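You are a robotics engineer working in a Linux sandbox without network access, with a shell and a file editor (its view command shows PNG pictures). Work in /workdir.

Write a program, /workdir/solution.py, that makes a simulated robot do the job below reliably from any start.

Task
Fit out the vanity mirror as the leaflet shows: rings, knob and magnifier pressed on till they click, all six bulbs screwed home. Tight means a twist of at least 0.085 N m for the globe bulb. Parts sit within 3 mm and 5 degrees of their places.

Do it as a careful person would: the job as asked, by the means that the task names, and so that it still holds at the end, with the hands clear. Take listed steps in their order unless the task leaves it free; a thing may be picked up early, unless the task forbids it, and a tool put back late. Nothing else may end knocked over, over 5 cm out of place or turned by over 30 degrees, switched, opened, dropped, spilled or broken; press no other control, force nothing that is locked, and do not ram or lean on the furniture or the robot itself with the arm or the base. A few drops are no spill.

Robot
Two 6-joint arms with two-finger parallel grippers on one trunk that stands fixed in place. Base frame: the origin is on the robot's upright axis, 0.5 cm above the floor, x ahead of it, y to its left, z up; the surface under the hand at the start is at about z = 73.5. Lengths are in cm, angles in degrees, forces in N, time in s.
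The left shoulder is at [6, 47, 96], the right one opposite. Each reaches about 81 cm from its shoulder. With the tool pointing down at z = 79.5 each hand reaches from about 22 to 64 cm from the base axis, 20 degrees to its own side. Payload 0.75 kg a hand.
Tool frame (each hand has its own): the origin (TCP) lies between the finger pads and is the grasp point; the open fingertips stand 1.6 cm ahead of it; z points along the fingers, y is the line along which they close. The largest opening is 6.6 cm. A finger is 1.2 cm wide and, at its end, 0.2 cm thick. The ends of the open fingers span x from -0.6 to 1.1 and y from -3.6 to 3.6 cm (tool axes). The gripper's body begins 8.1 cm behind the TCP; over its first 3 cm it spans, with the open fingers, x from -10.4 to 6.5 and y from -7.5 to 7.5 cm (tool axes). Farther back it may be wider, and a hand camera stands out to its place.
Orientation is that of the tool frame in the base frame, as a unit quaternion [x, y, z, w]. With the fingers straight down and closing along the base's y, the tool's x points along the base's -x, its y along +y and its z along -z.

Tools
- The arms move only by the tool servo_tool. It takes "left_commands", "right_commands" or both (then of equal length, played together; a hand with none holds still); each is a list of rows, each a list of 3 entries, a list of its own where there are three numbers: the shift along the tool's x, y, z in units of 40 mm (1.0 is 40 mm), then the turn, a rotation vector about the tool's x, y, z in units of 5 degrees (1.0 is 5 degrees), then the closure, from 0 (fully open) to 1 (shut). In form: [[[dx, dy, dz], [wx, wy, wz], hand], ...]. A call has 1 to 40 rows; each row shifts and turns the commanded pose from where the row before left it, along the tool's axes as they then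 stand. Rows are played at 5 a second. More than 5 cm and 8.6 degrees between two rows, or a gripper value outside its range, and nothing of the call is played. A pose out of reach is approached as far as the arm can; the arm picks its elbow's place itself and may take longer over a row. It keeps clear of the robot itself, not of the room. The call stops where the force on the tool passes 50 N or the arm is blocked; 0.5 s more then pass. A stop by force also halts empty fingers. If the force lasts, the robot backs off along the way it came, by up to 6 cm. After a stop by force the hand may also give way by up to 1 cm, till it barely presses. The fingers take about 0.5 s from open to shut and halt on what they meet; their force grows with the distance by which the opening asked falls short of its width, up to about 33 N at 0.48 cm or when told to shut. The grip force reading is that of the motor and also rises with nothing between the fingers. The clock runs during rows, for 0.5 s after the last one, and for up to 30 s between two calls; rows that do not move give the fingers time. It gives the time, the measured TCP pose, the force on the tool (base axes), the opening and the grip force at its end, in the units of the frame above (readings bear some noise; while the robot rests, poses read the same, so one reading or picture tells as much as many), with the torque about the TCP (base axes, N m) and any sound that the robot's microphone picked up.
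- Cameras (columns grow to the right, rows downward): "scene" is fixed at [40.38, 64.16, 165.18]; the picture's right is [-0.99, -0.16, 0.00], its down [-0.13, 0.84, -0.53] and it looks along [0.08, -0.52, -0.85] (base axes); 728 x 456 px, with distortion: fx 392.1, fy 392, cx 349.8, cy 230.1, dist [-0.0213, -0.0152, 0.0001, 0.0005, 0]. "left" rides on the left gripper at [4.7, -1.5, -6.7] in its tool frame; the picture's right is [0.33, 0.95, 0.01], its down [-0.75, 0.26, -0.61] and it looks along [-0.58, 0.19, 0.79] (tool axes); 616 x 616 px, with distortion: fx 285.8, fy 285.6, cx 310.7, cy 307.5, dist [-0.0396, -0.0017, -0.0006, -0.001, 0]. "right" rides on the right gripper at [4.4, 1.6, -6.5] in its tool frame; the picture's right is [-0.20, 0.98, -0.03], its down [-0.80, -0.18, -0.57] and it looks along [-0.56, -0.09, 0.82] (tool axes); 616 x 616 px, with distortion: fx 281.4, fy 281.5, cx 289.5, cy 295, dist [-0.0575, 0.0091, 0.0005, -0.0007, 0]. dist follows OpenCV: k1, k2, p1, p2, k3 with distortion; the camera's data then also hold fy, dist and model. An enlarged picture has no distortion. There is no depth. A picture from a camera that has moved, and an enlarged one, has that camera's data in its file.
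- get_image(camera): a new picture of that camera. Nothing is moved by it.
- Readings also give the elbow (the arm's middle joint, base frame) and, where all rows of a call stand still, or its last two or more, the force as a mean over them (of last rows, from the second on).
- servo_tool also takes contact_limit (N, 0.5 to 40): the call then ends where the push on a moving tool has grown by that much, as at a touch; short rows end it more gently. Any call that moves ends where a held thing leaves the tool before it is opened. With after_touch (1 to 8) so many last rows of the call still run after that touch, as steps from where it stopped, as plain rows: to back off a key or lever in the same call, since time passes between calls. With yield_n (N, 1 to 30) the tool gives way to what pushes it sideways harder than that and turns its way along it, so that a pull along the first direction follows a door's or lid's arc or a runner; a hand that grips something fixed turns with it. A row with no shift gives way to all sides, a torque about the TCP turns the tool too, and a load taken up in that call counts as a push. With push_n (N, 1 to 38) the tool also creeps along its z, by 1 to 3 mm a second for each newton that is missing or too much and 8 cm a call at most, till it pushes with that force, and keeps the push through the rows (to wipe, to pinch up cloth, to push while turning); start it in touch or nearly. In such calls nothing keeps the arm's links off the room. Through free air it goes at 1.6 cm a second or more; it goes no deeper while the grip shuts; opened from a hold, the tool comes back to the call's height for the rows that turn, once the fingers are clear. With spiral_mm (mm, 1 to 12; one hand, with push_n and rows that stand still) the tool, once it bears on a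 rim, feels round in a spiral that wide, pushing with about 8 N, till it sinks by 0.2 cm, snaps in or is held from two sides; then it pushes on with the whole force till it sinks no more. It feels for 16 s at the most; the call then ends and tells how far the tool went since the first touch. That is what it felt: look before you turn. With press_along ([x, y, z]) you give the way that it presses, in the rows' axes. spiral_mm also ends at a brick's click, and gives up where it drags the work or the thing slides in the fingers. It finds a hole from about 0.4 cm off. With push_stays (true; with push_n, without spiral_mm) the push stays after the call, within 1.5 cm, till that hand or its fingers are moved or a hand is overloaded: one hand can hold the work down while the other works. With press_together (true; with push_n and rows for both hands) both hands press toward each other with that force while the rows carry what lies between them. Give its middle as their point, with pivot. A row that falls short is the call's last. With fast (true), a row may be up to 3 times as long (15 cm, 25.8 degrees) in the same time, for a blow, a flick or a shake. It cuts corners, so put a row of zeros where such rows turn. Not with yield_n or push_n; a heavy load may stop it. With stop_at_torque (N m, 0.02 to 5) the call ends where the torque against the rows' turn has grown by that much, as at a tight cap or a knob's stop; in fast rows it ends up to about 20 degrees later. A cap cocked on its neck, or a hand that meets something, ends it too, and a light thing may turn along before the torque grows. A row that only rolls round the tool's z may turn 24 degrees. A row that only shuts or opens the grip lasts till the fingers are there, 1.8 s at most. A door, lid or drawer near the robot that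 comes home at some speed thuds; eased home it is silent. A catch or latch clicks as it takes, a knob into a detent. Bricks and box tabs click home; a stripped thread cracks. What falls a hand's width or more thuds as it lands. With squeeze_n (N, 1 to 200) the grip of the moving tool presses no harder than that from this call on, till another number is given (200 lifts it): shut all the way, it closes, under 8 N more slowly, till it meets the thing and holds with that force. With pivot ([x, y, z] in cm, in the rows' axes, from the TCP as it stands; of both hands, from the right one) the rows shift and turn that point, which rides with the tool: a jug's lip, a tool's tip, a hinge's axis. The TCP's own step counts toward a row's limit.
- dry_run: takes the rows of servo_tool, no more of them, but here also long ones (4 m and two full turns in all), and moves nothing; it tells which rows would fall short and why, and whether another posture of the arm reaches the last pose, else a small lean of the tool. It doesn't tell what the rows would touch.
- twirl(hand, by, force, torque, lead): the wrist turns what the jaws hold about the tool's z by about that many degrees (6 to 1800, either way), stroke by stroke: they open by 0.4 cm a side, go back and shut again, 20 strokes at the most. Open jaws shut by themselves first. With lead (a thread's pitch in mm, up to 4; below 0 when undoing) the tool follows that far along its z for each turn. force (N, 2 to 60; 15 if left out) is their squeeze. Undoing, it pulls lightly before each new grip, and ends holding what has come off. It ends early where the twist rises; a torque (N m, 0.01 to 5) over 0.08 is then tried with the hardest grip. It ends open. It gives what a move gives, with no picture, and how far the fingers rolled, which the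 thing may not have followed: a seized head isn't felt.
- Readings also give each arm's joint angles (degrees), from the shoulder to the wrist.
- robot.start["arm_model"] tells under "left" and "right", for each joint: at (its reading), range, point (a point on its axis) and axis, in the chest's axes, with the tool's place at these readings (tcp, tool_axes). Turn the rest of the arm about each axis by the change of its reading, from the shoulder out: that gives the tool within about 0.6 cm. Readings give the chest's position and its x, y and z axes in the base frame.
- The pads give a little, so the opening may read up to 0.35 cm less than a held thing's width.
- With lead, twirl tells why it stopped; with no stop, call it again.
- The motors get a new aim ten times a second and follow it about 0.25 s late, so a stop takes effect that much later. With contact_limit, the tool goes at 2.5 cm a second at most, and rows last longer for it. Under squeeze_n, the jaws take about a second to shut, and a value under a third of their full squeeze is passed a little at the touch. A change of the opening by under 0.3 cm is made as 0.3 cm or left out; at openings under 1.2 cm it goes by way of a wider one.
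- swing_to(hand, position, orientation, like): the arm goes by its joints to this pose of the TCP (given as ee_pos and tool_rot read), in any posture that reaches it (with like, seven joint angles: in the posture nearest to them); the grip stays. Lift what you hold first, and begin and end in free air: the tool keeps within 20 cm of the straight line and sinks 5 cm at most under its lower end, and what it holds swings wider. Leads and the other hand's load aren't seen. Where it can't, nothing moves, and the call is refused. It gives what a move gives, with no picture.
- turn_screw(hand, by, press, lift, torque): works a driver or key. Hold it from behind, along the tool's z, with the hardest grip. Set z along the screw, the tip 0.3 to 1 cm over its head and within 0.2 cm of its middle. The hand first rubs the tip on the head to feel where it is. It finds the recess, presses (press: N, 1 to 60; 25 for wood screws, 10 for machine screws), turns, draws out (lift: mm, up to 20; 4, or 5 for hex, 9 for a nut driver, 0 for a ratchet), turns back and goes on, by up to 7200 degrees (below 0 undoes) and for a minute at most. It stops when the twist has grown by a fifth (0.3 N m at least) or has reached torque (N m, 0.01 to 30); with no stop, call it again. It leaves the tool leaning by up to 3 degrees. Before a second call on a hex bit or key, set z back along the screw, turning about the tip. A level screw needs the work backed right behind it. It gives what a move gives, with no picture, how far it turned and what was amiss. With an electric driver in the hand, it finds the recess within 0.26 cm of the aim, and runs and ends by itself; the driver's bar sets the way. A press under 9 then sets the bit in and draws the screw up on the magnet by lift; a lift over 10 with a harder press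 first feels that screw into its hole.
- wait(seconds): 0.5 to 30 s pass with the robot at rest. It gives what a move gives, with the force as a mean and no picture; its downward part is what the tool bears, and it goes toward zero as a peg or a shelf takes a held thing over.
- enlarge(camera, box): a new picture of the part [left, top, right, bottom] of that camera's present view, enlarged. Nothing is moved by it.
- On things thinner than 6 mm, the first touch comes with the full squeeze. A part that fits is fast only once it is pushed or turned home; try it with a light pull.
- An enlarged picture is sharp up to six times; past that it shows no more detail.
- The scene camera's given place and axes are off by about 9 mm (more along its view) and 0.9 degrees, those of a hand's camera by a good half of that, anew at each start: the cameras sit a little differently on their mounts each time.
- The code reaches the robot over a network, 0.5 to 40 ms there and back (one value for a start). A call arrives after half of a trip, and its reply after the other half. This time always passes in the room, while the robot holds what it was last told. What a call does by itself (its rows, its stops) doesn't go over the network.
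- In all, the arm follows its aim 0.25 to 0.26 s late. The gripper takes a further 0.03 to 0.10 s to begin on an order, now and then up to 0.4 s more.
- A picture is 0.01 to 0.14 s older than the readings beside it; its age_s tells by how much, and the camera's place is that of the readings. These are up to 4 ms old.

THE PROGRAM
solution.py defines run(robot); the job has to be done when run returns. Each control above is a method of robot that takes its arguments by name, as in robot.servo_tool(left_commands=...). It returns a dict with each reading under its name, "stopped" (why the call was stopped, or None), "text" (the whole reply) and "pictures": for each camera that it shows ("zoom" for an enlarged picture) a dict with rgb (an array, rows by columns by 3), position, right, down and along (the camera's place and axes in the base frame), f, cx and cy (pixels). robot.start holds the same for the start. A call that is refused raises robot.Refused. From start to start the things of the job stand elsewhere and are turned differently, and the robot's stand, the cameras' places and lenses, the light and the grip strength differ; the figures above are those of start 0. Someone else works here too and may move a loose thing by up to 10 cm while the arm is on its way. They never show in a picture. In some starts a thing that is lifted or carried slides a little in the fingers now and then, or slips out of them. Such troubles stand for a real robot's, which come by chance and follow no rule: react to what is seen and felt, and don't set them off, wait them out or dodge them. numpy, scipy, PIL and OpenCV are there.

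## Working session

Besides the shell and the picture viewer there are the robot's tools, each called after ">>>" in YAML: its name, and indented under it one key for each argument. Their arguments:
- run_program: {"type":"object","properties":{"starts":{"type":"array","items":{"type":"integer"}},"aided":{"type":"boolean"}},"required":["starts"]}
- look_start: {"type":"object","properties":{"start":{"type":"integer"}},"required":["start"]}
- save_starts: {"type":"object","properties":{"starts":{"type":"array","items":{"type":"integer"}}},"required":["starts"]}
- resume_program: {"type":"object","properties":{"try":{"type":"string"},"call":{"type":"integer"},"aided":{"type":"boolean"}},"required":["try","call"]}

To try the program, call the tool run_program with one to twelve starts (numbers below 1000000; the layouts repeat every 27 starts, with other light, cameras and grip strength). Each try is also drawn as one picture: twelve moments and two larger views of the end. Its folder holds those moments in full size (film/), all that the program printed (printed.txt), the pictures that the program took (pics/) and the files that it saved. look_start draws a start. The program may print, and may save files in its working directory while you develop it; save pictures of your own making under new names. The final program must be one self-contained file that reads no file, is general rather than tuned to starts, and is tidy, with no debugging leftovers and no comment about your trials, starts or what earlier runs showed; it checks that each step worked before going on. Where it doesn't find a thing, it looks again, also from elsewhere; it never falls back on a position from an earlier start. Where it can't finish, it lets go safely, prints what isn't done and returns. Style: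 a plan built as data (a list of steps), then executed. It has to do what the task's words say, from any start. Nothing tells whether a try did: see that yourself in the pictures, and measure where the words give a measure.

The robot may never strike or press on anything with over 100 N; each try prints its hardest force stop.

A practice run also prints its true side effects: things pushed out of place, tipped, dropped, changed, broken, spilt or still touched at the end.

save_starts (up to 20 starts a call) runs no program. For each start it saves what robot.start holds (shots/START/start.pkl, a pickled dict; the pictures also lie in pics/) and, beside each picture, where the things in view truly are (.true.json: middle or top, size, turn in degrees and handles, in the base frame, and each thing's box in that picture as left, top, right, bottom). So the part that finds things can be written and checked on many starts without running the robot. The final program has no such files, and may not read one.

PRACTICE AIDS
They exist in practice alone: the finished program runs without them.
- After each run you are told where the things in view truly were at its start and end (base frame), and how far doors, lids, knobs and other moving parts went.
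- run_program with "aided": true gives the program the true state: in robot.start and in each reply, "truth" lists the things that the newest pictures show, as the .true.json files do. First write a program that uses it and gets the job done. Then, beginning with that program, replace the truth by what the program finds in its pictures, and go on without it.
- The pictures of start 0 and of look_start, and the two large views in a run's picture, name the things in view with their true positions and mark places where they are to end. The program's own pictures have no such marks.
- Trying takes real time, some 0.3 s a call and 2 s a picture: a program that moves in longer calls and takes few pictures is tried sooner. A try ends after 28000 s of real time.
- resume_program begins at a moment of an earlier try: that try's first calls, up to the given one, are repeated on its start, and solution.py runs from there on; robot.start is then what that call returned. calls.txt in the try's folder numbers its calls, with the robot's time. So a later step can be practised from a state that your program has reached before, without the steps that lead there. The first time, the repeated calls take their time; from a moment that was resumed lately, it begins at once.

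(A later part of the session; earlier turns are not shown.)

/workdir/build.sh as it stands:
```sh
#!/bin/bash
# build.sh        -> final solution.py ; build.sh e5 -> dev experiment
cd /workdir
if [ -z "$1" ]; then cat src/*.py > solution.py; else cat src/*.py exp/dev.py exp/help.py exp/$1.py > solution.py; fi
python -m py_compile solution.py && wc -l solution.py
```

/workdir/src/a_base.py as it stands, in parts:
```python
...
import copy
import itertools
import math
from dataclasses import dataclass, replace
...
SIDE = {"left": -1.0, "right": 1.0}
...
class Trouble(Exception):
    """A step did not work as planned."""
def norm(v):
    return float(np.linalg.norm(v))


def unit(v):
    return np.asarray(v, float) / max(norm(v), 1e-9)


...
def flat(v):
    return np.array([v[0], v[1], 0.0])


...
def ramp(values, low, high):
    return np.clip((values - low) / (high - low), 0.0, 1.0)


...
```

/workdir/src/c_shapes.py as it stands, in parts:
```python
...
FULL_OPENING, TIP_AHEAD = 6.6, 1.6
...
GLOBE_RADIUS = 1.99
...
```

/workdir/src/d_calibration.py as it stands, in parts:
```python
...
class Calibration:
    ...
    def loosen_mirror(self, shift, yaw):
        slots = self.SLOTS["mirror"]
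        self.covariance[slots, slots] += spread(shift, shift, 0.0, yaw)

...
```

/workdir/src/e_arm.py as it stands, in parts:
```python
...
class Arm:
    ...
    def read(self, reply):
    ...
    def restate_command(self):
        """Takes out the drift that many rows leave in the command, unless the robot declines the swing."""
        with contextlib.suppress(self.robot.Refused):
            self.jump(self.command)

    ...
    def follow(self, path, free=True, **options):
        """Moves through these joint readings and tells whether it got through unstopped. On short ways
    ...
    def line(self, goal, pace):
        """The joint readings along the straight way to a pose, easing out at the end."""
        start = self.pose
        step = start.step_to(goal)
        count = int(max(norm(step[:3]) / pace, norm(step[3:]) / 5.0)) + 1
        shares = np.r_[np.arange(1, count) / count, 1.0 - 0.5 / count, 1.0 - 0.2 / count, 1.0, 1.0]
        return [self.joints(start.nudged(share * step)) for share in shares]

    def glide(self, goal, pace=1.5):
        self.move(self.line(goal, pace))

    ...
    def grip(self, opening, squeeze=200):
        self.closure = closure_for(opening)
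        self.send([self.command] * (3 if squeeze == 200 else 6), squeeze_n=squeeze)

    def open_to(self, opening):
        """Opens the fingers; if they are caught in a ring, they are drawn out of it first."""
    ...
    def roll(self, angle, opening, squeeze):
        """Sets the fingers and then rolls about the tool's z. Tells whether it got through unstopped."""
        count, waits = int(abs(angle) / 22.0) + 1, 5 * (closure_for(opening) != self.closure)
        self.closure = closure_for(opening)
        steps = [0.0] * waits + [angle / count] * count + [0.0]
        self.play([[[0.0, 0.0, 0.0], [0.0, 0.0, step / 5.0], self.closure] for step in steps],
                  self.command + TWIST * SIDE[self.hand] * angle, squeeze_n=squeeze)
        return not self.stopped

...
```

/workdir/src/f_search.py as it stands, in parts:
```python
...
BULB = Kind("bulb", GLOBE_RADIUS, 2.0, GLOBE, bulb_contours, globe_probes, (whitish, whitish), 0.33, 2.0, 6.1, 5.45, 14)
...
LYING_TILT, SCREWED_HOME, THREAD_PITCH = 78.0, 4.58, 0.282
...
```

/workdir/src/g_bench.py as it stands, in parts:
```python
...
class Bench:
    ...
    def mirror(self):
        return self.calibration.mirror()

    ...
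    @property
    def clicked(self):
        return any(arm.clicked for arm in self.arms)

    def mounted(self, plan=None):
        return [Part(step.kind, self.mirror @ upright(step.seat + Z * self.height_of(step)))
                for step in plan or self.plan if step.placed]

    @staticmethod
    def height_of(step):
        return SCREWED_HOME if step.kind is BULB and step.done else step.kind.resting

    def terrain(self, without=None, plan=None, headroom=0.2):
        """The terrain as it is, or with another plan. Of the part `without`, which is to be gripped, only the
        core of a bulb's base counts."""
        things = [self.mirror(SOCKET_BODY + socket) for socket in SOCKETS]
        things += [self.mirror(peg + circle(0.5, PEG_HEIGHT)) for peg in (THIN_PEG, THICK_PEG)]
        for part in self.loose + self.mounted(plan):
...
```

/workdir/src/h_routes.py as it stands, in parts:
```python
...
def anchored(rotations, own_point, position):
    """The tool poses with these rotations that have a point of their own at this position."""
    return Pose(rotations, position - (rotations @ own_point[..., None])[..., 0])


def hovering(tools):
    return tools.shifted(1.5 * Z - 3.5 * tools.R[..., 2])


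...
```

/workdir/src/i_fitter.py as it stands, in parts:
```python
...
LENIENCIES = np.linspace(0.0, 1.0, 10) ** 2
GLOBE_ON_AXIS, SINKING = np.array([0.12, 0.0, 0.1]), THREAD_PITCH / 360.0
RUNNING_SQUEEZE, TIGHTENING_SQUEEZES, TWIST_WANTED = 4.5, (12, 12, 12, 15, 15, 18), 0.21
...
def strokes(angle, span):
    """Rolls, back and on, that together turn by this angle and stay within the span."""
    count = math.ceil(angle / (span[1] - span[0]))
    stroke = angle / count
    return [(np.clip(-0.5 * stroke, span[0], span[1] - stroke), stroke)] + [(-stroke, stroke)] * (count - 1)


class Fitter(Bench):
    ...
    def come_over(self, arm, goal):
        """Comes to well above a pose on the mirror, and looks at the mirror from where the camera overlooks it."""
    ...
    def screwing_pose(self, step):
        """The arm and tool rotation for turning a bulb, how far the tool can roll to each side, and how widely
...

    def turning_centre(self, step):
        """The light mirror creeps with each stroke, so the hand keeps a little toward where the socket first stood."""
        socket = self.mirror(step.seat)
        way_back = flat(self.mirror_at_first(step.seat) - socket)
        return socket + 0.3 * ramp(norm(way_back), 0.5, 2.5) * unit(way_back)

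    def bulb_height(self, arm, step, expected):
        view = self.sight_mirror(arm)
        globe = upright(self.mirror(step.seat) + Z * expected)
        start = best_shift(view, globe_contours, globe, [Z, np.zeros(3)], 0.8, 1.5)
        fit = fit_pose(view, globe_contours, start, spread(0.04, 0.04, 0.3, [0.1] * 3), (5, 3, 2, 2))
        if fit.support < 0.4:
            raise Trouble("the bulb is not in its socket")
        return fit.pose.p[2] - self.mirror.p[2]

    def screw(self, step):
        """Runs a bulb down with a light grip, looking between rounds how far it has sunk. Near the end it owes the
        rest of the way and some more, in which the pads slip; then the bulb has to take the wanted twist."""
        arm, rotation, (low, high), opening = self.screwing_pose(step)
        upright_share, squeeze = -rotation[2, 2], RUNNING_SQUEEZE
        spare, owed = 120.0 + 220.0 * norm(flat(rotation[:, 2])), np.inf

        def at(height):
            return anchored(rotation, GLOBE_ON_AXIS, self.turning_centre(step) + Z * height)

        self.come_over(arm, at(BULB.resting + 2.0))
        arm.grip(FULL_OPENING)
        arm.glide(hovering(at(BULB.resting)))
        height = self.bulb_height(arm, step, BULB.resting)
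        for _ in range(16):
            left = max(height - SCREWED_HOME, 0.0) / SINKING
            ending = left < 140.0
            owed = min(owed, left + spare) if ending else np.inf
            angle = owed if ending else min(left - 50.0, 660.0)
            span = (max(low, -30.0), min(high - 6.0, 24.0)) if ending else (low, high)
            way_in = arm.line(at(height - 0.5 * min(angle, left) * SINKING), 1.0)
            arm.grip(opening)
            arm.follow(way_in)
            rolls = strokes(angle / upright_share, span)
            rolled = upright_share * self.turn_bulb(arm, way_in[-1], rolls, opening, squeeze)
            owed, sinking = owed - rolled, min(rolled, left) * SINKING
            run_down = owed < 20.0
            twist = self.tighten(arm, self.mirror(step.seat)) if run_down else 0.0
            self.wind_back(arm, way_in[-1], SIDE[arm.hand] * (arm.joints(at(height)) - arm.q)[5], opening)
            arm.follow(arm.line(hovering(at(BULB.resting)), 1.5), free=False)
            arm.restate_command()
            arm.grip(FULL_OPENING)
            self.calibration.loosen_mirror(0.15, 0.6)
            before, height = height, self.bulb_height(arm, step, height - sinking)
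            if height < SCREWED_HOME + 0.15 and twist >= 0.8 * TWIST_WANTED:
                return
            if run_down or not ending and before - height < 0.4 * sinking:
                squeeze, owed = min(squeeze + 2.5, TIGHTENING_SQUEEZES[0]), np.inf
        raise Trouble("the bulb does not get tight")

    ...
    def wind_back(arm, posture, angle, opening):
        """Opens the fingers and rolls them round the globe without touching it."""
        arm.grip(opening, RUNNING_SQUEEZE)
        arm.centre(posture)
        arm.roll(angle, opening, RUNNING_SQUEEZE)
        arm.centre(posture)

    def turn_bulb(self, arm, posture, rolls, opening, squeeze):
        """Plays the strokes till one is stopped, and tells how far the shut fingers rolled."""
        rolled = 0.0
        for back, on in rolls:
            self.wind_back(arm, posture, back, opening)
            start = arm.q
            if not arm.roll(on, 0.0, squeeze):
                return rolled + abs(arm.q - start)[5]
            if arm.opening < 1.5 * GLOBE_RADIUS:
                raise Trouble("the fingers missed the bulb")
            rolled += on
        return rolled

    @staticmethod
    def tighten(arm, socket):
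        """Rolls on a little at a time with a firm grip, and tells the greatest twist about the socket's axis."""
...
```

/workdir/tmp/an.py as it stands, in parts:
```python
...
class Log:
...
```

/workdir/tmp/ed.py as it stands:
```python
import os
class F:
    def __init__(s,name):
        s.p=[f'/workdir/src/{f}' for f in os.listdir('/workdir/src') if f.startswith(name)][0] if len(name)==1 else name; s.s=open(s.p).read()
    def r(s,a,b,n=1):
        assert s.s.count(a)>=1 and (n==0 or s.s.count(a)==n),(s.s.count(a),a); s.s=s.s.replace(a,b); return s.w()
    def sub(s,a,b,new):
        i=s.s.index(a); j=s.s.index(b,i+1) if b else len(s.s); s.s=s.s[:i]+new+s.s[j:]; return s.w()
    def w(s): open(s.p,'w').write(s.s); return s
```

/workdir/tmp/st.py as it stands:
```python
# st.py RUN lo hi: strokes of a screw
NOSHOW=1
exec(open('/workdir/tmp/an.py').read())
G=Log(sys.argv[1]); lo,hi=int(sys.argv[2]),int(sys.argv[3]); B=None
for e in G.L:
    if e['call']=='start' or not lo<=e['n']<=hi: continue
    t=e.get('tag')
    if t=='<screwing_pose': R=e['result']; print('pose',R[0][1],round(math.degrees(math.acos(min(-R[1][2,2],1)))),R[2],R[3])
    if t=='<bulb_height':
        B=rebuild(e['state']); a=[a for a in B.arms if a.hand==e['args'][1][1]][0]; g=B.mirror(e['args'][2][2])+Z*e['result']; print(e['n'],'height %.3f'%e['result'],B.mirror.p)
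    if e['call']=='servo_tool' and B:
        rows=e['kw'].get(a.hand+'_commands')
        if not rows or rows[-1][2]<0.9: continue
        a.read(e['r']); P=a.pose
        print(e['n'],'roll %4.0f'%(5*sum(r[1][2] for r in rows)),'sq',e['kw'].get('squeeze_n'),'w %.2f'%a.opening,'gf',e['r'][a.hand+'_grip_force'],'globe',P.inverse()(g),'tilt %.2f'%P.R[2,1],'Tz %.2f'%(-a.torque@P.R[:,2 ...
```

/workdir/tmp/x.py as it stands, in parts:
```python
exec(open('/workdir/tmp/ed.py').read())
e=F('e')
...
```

```bash
cd /workdir && python tmp/st.py 071_start624 385 440 | cut -c1-135; python tmp/st.py 071_start679 1085 1125 | cut -c1-135; cat > tmp/dr3.py <<'EOF'
import pickle,sys,numpy as np,collections
np.set_printoptions(precision=2,suppress=True,linewidth=200)
O=pickle.load(open('/workdir/tmp/tv.pkl','rb')); A=[]
for r,rows in O.items():
    for c in rows:
        R=c['rounds']
        for a,b in zip(R,R[1:]):
            if not b['S']: continue
            S=b['S']; d=(b['mirror']-a['mirror']); g=np.mean([s['globe'] for s in S[:2]],axis=0)
            A.append([a['h']<4.69,c['lean'],*g,np.linalg.norm(d[:2]),*(d@S[0]['R']),min(s['w'] for s in S),np.mean([bool(s['stop']) for s in S if s['roll']>5])])
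A=np.array(A)
for name,sel in (('ending low lean',(A[:,0]==1)&(A[:,1]<10)),('ending lean',(A[:,0]==1)&(A[:,1]>10)),('running lean',(A[:,0]==0)&(A[:,1]>17))):
    print(name)
    for col,edges in ((2,(-1,-.4,-.25,-.1,.05,.2,.35,1)),(4,(-2,-.6,-.4,-.2,0,1))):
      for lo,hi in zip(edges,edges[1:]):
        B=A[sel&(A[:,col]>=lo)&(A[:,col]<hi)]
        if len(B): print('  ','xyz'[col-2],lo,hi,len(B),'move',np.percentile(B[:,5],[50,90,100]),'mean(tool)',B[:,6:9].mean(0),'wmin',np.percentile(B[:,9],[0,10,50]),'stop %.2f'%B[:,10].mean())
EOF
python tmp/dr3.py
```

```text
396 height 4.632 [47.95 -8.14 76.44]
401 roll   47 sq 4.5 w 3.42 gf 3.9 globe [-0.19 -0.03 -0.41] tilt -0.00 Tz 0.03 Tv 0.03 F [ 2.89 -1.74 -0.55] stopped in row 9 (right h
407 height 4.813 [47.95 -8.14 76.44]
412 roll  248 sq 4.5 w 1.89 gf 0.0 globe [ 2.   -0.79 -0.57] tilt -0.02 Tz 0.00 Tv -0.04 F [-1.11 -1.8  -0.54] stopped in row 18 (right
424 height 4.611 [47.44 -6.75 76.44]
430 roll   53 sq 4.5 w 3.55 gf 5.8 globe [ 0.09 -0.05  0.08] tilt 0.00 Tz 0.23 Tv 0.23 F [-2.97  1.75  0.09] 
433 roll   53 sq 4.5 w 3.58 gf 3.5 globe [ 0.12 -0.05  0.13] tilt 0.00 Tz 0.20 Tv 0.20 F [-1.39  2.19 -0.11] 
436 roll   53 sq 4.5 w 3.58 gf 3.0 globe [ 0.07 -0.11  0.09] tilt 0.00 Tz 0.11 Tv 0.10 F [-9.36  5.71 -0.42] 
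437 roll    2 sq 12 w 3.52 gf 11.4 globe [ 0.05 -0.11  0.1 ] tilt 0.00 Tz 0.48 Tv 0.48 F [ 2.17 -0.85 -1.09] 
1093 height 4.615 [46.19  0.89 76.67]
1098 roll   41 sq 4.5 w 3.63 gf 3.6 globe [-0.11  0.13 -0.04] tilt -0.00 Tz 0.12 Tv 0.12 F [-1.64  1.75 -1.8 ] 
1101 roll   41 sq 4.5 w 3.59 gf 3.9 globe [-0.11  0.26 -0.21] tilt -0.00 Tz 0.09 Tv 0.08 F [ 2.69  0.65 -0.79] 
1104 roll   41 sq 4.5 w 3.43 gf 3.6 globe [-0.2   0.27 -0.28] tilt -0.00 Tz 0.09 Tv 0.09 F [-0.28  1.29 -2.91] 
1107 roll   41 sq 4.5 w 3.12 gf 4.7 globe [-0.22  0.21 -0.33] tilt -0.00 Tz 0.12 Tv 0.12 F [-0.34  2.05 -1.71] stopped in row 8 (left h
1108 roll    2 sq 12 w 3.04 gf 9.6 globe [-0.26  0.17 -0.31] tilt -0.00 Tz 0.06 Tv 0.06 F [-0.99  0.97 -0.71] 
1109 roll    2 sq 12 w 3.00 gf 10.1 globe [-0.26  0.12 -0.31] tilt -0.00 Tz 0.16 Tv 0.16 F [ 0.3  1.1 -1.2] 
1110 roll    2 sq 12 w 2.96 gf 9.7 globe [-0.33  0.1  -0.33] tilt -0.00 Tz 0.11 Tv 0.11 F [ 0.1   0.89 -0.7 ] 
1111 roll    2 sq 15 w 2.92 gf 15.9 globe [-0.34  0.04 -0.32] tilt -0.00 Tz 0.17 Tv 0.17 F [ 1.13  0.71 -0.29] 
1112 roll    2 sq 15 w 2.92 gf 14.9 globe [-0.33  0.04 -0.33] tilt -0.00 Tz 0.22 Tv 0.22 F [0.7  1.07 1.2 ] 
1118 height 4.611 [46.39 -0.45 76.67]
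ending low lean
   x -1 -0.4 3 move [0.25 0.26 0.26] mean(tool) [0.21 0.09 0.  ] wmin [3.35 3.37 3.43] stop 0.50
   x -0.4 -0.25 10 move [0.02 0.12 0.18] mean(tool) [ 0.03 -0.02 -0.  ] wmin [3.32 3.36 3.4 ] stop 0.35
   x -0.25 -0.1 85 move [0.04 0.17 1.36] mean(tool) [-0.05 -0.02  0.  ] wmin [2.86 3.35 3.42] stop 0.24
   x -0.1 0.05 276 move [0.03 0.1  0.6 ] mean(tool) [ 0.02 -0.01  0.  ] wmin [3.25 3.36 3.44] stop 0.10
   x 0.05 0.2 64 move [0.03 0.16 0.37] mean(tool) [-0.   -0.01  0.  ] wmin [3.33 3.38 3.46] stop 0.10
   x 0.2 0.35 6 move [0.03 0.06 0.08] mean(tool) [ 0.02 -0.01 -0.  ] wmin [3.46 3.47 3.5 ] stop 0.17
   x 0.35 1 1 move [0. 0. 0.] mean(tool) [-0. -0. -0.] wmin [3.44 3.44 3.44] stop 0.00
   z -2 -0.6 7 move [0.03 0.12 0.22] mean(tool) [ 0.03 -0.    0.  ] wmin [3.31 3.32 3.39] stop 0.24
   z -0.6 -0.4 88 move [0.04 0.2  0.58] mean(tool) [ 0.02 -0.01  0.  ] wmin [2.94 3.35 3.4 ] stop 0.28
   z -0.4 -0.2 213 move [0.03 0.12 0.98] mean(tool) [ 0.   -0.01  0.  ] wmin [2.86 3.36 3.43] stop 0.09
   z -0.2 0 130 move [0.03 0.09 1.36] mean(tool) [-0.01 -0.01  0.  ] wmin [2.92 3.4  3.48] stop 0.10
   z 0 1 7 move [0.04 0.15 0.29] mean(tool) [-0.03 -0.01 -0.  ] wmin [3.4  3.4  3.52] stop 0.07
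ending lean
   x -1 -0.4 20 move [0.27 0.5  0.74] mean(tool) [-0.13 -0.09  0.04] wmin [3.   3.24 3.38] stop 0.37
   x -0.4 -0.25 14 move [0.11 0.54 0.66] mean(tool) [-0.   -0.05 -0.01] wmin [3.38 3.39 3.45] stop 0.20
   x -0.25 -0.1 37 move [0.11 0.31 1.19] mean(tool) [-0.01 -0.03  0.  ] wmin [0.   3.36 3.43] stop 0.28
   x -0.1 0.05 56 move [0.05 0.25 1.46] mean(tool) [-0.03 -0.03 -0.  ] wmin [2.79 3.37 3.42] stop 0.24
   x 0.05 0.2 48 move [0.05 0.29 0.73] mean(tool) [ 0.03 -0.02 -0.01] wmin [1.67 3.38 3.46] stop 0.23
   x 0.2 0.35 33 move [0.04 0.19 0.34] mean(tool) [ 0.02 -0.02 -0.01] wmin [3.35 3.44 3.49] stop 0.21
   x 0.35 1 2 move [0.56 0.89 0.97] mean(tool) [ 0.49 -0.03 -0.13] wmin [1.88 2.04 2.67] stop 0.25
   z -2 -0.6 6 move [0.16 0.4  0.4 ] mean(tool) [-0.04 -0.02  0.03] wmin [3.09 3.17 3.38] stop 0.56
   z -0.6 -0.4 42 move [0.06 0.31 0.66] mean(tool) [ 0.01 -0.03 -0.01] wmin [3.3  3.36 3.41] stop 0.24
   z -0.4 -0.2 91 move [0.09 0.35 1.19] mean(tool) [-0.03 -0.04  0.01] wmin [0.   3.36 3.44] stop 0.23
   z -0.2 0 65 move [0.05 0.33 1.46] mean(tool) [ 0.   -0.03 -0.01] wmin [1.67 3.38 3.49] stop 0.26
   z 0 1 6 move [0.04 0.52 0.97] mean(tool) [ 0.17  0.   -0.04] wmin [1.88 2.68 3.58] stop 0.26
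running lean
   x -1 -0.4 62 move [0.16 0.53 0.7 ] mean(tool) [ 0.11 -0.1  -0.1 ] wmin [3.29 3.35 3.38] stop 0.21
   x -0.4 -0.25 54 move [0.12 0.32 0.54] mean(tool) [ 0.06 -0.08 -0.05] wmin [3.31 3.36 3.41] stop 0.19
   x -0.25 -0.1 58 move [0.05 0.25 0.42] mean(tool) [ 0.02 -0.05 -0.03] wmin [3.19 3.38 3.4 ] stop 0.25
   x -0.1 0.05 67 move [0.04 0.15 0.57] mean(tool) [ 0.02 -0.03 -0.01] wmin [3.32 3.38 3.42] stop 0.23
   x 0.05 0.2 32 move [0.05 0.19 0.76] mean(tool) [ 0.02 -0.02 -0.01] wmin [3.34 3.39 3.43] stop 0.17
   x 0.2 0.35 6 move [0.01 0.05 0.09] mean(tool) [ 0.01 -0.   -0.01] wmin [3.43 3.43 3.5 ] stop 0.38
   z -2 -0.6 68 move [0.08 0.3  0.64] mean(tool) [ 0.05 -0.06 -0.04] wmin [3.29 3.34 3.38] stop 0.27
   z -0.6 -0.4 136 move [0.05 0.33 0.76] mean(tool) [ 0.05 -0.05 -0.04] wmin [3.34 3.38 3.41] stop 0.19
   z -0.4 -0.2 70 move [0.08 0.32 0.57] mean(tool) [ 0.04 -0.07 -0.04] wmin [3.19 3.38 3.43] stop 0.19
   z -0.2 0 4 move [0.07 0.17 0.19] mean(tool) [ 0.05 -0.04 -0.03] wmin [3.41 3.43 3.54] stop 0.53
   z 0 1 1 move [0.12 0.12 0.12] mean(tool) [ 0.1  -0.05 -0.04] wmin [3.37 3.37 3.37] stop 0.33
```

```bash
cd /workdir && cat > tmp/dr4.py <<'EOF'
import pickle,sys,numpy as np,collections
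np.set_printoptions(precision=2,suppress=True,linewidth=200)
O=pickle.load(open('/workdir/tmp/tv.pkl','rb')); D=collections.defaultdict(list)
for r,rows in O.items():
    if (r.startswith('071') if len(sys.argv)<2 else not r.startswith(tuple(sys.argv[1:]))): continue
    for c in rows:
        R=c['rounds']
        for a,b in zip(R,R[1:]):
            for k,s in enumerate(b['S']):
                if s['roll']>5: D[(s['roll']<100,[0,0,15,15,28,28,40,40,40,40][(0,8,15,20,25,30,35,40,45,50).index(c['lean'])],k>0)].append([*s['globe'],s['w']])
for k in sorted(D):
    A=np.array(D[k]); print('short' if k[0] else 'long ','lean',k[1],'later' if k[2] else 'first',len(A),'x',np.percentile(A[:,0],[2,16,50,84,98]),'z',np.percentile(A[:,2],[2,50,98]),'expelled x',A[A[:,3]<3.22][:,0])
EOF
python tmp/dr4.py; grep -n "GLOBE_RADIUS" src/c_shapes.py | head -2
```

```text
long  lean 0 first 676 x [-0.16  0.    0.1   0.27  0.47] z [-1.07 -0.6  -0.19] expelled x []
long  lean 0 later 539 x [-0.4  -0.08  0.09  0.29  0.42] z [-1.07 -0.64  0.17] expelled x [-1.66 -1.3  -1.29]
long  lean 15 first 146 x [-0.3  -0.1   0.04  0.14  0.35] z [-0.93 -0.56 -0.34] expelled x []
long  lean 15 later 181 x [-0.32 -0.05  0.1   0.27  0.54] z [-1.   -0.67  0.14] expelled x []
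long  lean 28 first 2 x [0.06 0.09 0.17 0.25 0.28] z [-1.09 -0.67 -0.25] expelled x []
long  lean 28 later 3 x [-0.55 -0.41 -0.06 -0.01  0.01] z [-1.2  -0.73  0.69] expelled x []
short lean 0 first 384 x [-0.28 -0.11 -0.    0.08  0.18] z [-0.61 -0.21  0.02] expelled x []
short lean 0 later 916 x [-0.28 -0.17 -0.08  0.02  0.21] z [-0.69 -0.33  0.1 ] expelled x [-0.48 -0.38 -0.27]
short lean 15 first 232 x [-0.43 -0.16  0.02  0.18  0.34] z [-0.81 -0.39  0.02] expelled x []
short lean 15 later 686 x [-0.49 -0.23 -0.04  0.15  0.5 ] z [-0.88 -0.44  0.27] expelled x [-0.26 -0.04]
short lean 28 first 117 x [-0.85 -0.48 -0.22  0.09  0.33] z [-1.01 -0.45 -0.  ] expelled x []
short lean 28 later 621 x [-0.72 -0.43 -0.12  0.16  0.57] z [-0.92 -0.4   0.31] expelled x [-0.69  1.48]
short lean 40 first 60 x [-0.92 -0.67 -0.34 -0.1   0.22] z [-0.72 -0.36 -0.  ] expelled x []
short lean 40 later 734 x [-0.82 -0.49 -0.14  0.22  0.6 ] z [-0.72 -0.23  0.26] expelled x []
98:GLOBE_RADIUS = 1.99
100:GLOBE = lathe(*((GLOBE_RADIUS * math.cos(a), GLOBE_RADIUS * math.sin(a)) for a in np.linspace(-1.3, 1.3, 7)), count=24)
```

```bash
cd /workdir && python - <<'EOF'
exec(open('/workdir/tmp/ed.py').read())
f=F('i')
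f.r("GLOBE_ON_AXIS, SINKING = np.array([0.12, 0.0, 0.1]), THREAD_PITCH / 360.0","GLOBE_ON_AXIS, GLOBE_ON_PADS = np.array([[0.12, 0.0, 0.1], [0.26, 0.0, 0.1]])\nSINKING = THREAD_PITCH / 360.0")
f.sub("    def turning_centre(self, step):","    def bulb_height",'''    def around_globe(self, step, rotation, height, long_strokes=False):
        """The tool's pose for turning a bulb. Long strokes draw the light mirror toward their axis, so for them
        the hand keeps a little toward where the socket first stood."""
        globe = self.mirror(step.seat) + Z * height
        if not long_strokes:
            return anchored(rotation, GLOBE_ON_PADS, globe)
        way_back = flat(self.mirror_at_first(step.seat) - globe)
        return anchored(rotation, GLOBE_ON_AXIS, globe + 0.22 * ramp(norm(way_back), 0.5, 2.0) * unit(way_back))

''')
f.sub("    def screw(self, step):","    @staticmethod\n    def wind_back",'''    def screw(self, step):
        """Runs a bulb down with a light grip, looking between rounds how far it has sunk. Near the end it owes the
        rest of the way and some more, in which the pads slip; then the bulb has to take the wanted twist."""
        arm, rotation, (low, high), opening = self.screwing_pose(step)
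        upright_share, spare = -rotation[2, 2], 120.0 + 220.0 * norm(flat(rotation[:, 2]))
        squeeze, owed, ending = RUNNING_SQUEEZE, np.inf, False
        at = functools.partial(self.around_globe, step, rotation)
        self.come_over(arm, at(BULB.resting + 2.0))
        arm.grip(FULL_OPENING)
        arm.glide(hovering(at(BULB.resting)))
        height = self.bulb_height(arm, step, BULB.resting)
        for _ in range(16):
            left = max(height - SCREWED_HOME, 0.0) / SINKING
            ending |= left < 140.0
            owed = min(owed, left + spare) if ending else np.inf
            angle = owed if ending else min(left - 50.0, 660.0)
            span = (max(low, -30.0), min(high - 6.0, 24.0)) if ending else (low, high)
            way_in = arm.line(at(height - 0.5 * min(angle, left) * SINKING, span[1] - span[0] > 120.0), 1.0)
            arm.grip(opening)
            arm.follow(way_in)
            rolls = strokes(angle / upright_share, span)
            rolled = upright_share * self.turn_bulb(arm, way_in[-1], rolls, opening, squeeze)
            owed, sinking = owed - rolled, min(rolled, left) * SINKING
            run_down = owed < 20.0
            twist = self.tighten(arm, self.mirror(step.seat)) if run_down else 0.0
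            self.wind_back(arm, way_in[-1], SIDE[arm.hand] * (way_in[-1] - arm.q)[5], opening)
            arm.follow(arm.line(hovering(at(BULB.resting)), 1.5), free=False)
            arm.restate_command()
            arm.grip(FULL_OPENING)
            self.calibration.loosen_mirror(0.15, 0.6)
            before, height = height, self.bulb_height(arm, step, height - sinking)
            if min(before - sinking, height) < SCREWED_HOME + 0.15 and twist >= 0.8 * TWIST_WANTED:
                return
            if run_down or not ending and before - height < 0.4 * sinking:
                squeeze, owed = min(squeeze + 2.5, TIGHTENING_SQUEEZES[0]), np.inf
        raise Trouble("the bulb does not get tight")

''')
f.r("if min(before - sinking, height) < SCREWED_HOME","if min(before, height) < SCREWED_HOME")
f.sub("    def turn_bulb(self","    @staticmethod\n    def tighten",'''    def turn_bulb(self, arm, posture, rolls, opening, squeeze):
        """Plays the strokes till one is stopped or loses the globe, and tells how far the fingers rolled on it."""
        rolled = 0.0
        for back, on in rolls:
            self.wind_back(arm, posture, back, opening)
            start = arm.q
            arm.roll(on, 0.0, squeeze)
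            on_globe = arm.opening > 1.6 * GLOBE_RADIUS
            rolled += on_globe * abs(arm.q - start)[5]
            if arm.stopped or not on_globe:
                break
        return rolled

''')
e=F('e')
e.r('''"""Sets the fingers and then rolls about the tool's z. Tells whether it got through unstopped."""''','''"""Sets the fingers and then rolls about the tool's z."""''')
e.r('''squeeze_n=squeeze)
        return not self.stopped
''','''squeeze_n=squeeze)
''')
F('a').r("import itertools\n","import functools\nimport itertools\n")
EOF
awk 'length>120' src/*.py; grep -n "\.roll(" src/*.py; cat > tmp/x2.py <<'EOF'
NOSHOW=1
exec(open('/workdir/tmp/an.py').read())
for run in ('071_start669','071_start673'):
    G=Log(run); A=[]
    for n,e in G.calls.items():
        if e['call']!='servo_tool': continue
        for h in SIDE:
            r=e['kw'].get(h+'_commands')
            if r and r[-1][2]==1 and e['kw'].get('squeeze_n')==4.5 and not e['r'].get('stopped'):
                A.append((5*sum(x[1][2] for x in r),abs(e['r'][h+'_joint angles'][6]-G.calls[n-1]['r'][h+'_joint angles'][6])))
    A=np.array(A); print(len(A),np.percentile(A[:,0]-A[:,1],[0,5,50,95,100]))
EOF
python tmp/x2.py
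```

```text
src/b_vision.py:97:    after = np.roll(hull, -1)
src/c_shapes.py:62:    for start, end in zip(GLASS_CORNERS, np.roll(GLASS_CORNERS, -1, axis=0)):
src/h_routes.py:98:        return np.clip(np.roll(costs, 1, axis=1) - 1.5, costs, costs + 2.5) if self.kind is BULB else costs
src/i_fitter.py:405:        arm.roll(angle, opening, RUNNING_SQUEEZE)
src/i_fitter.py:414:            arm.roll(on, 0.0, squeeze)
src/i_fitter.py:426:            arm.roll(2.0, 0.0, squeeze)
103 [-0.14  0.09  0.75  1.36  1.56]
47 [-0.08  0.28  0.74  1.12  1.3 ]
```

```bash
cd /workdir && ./build.sh empty
```

```text
2322 solution.py
```

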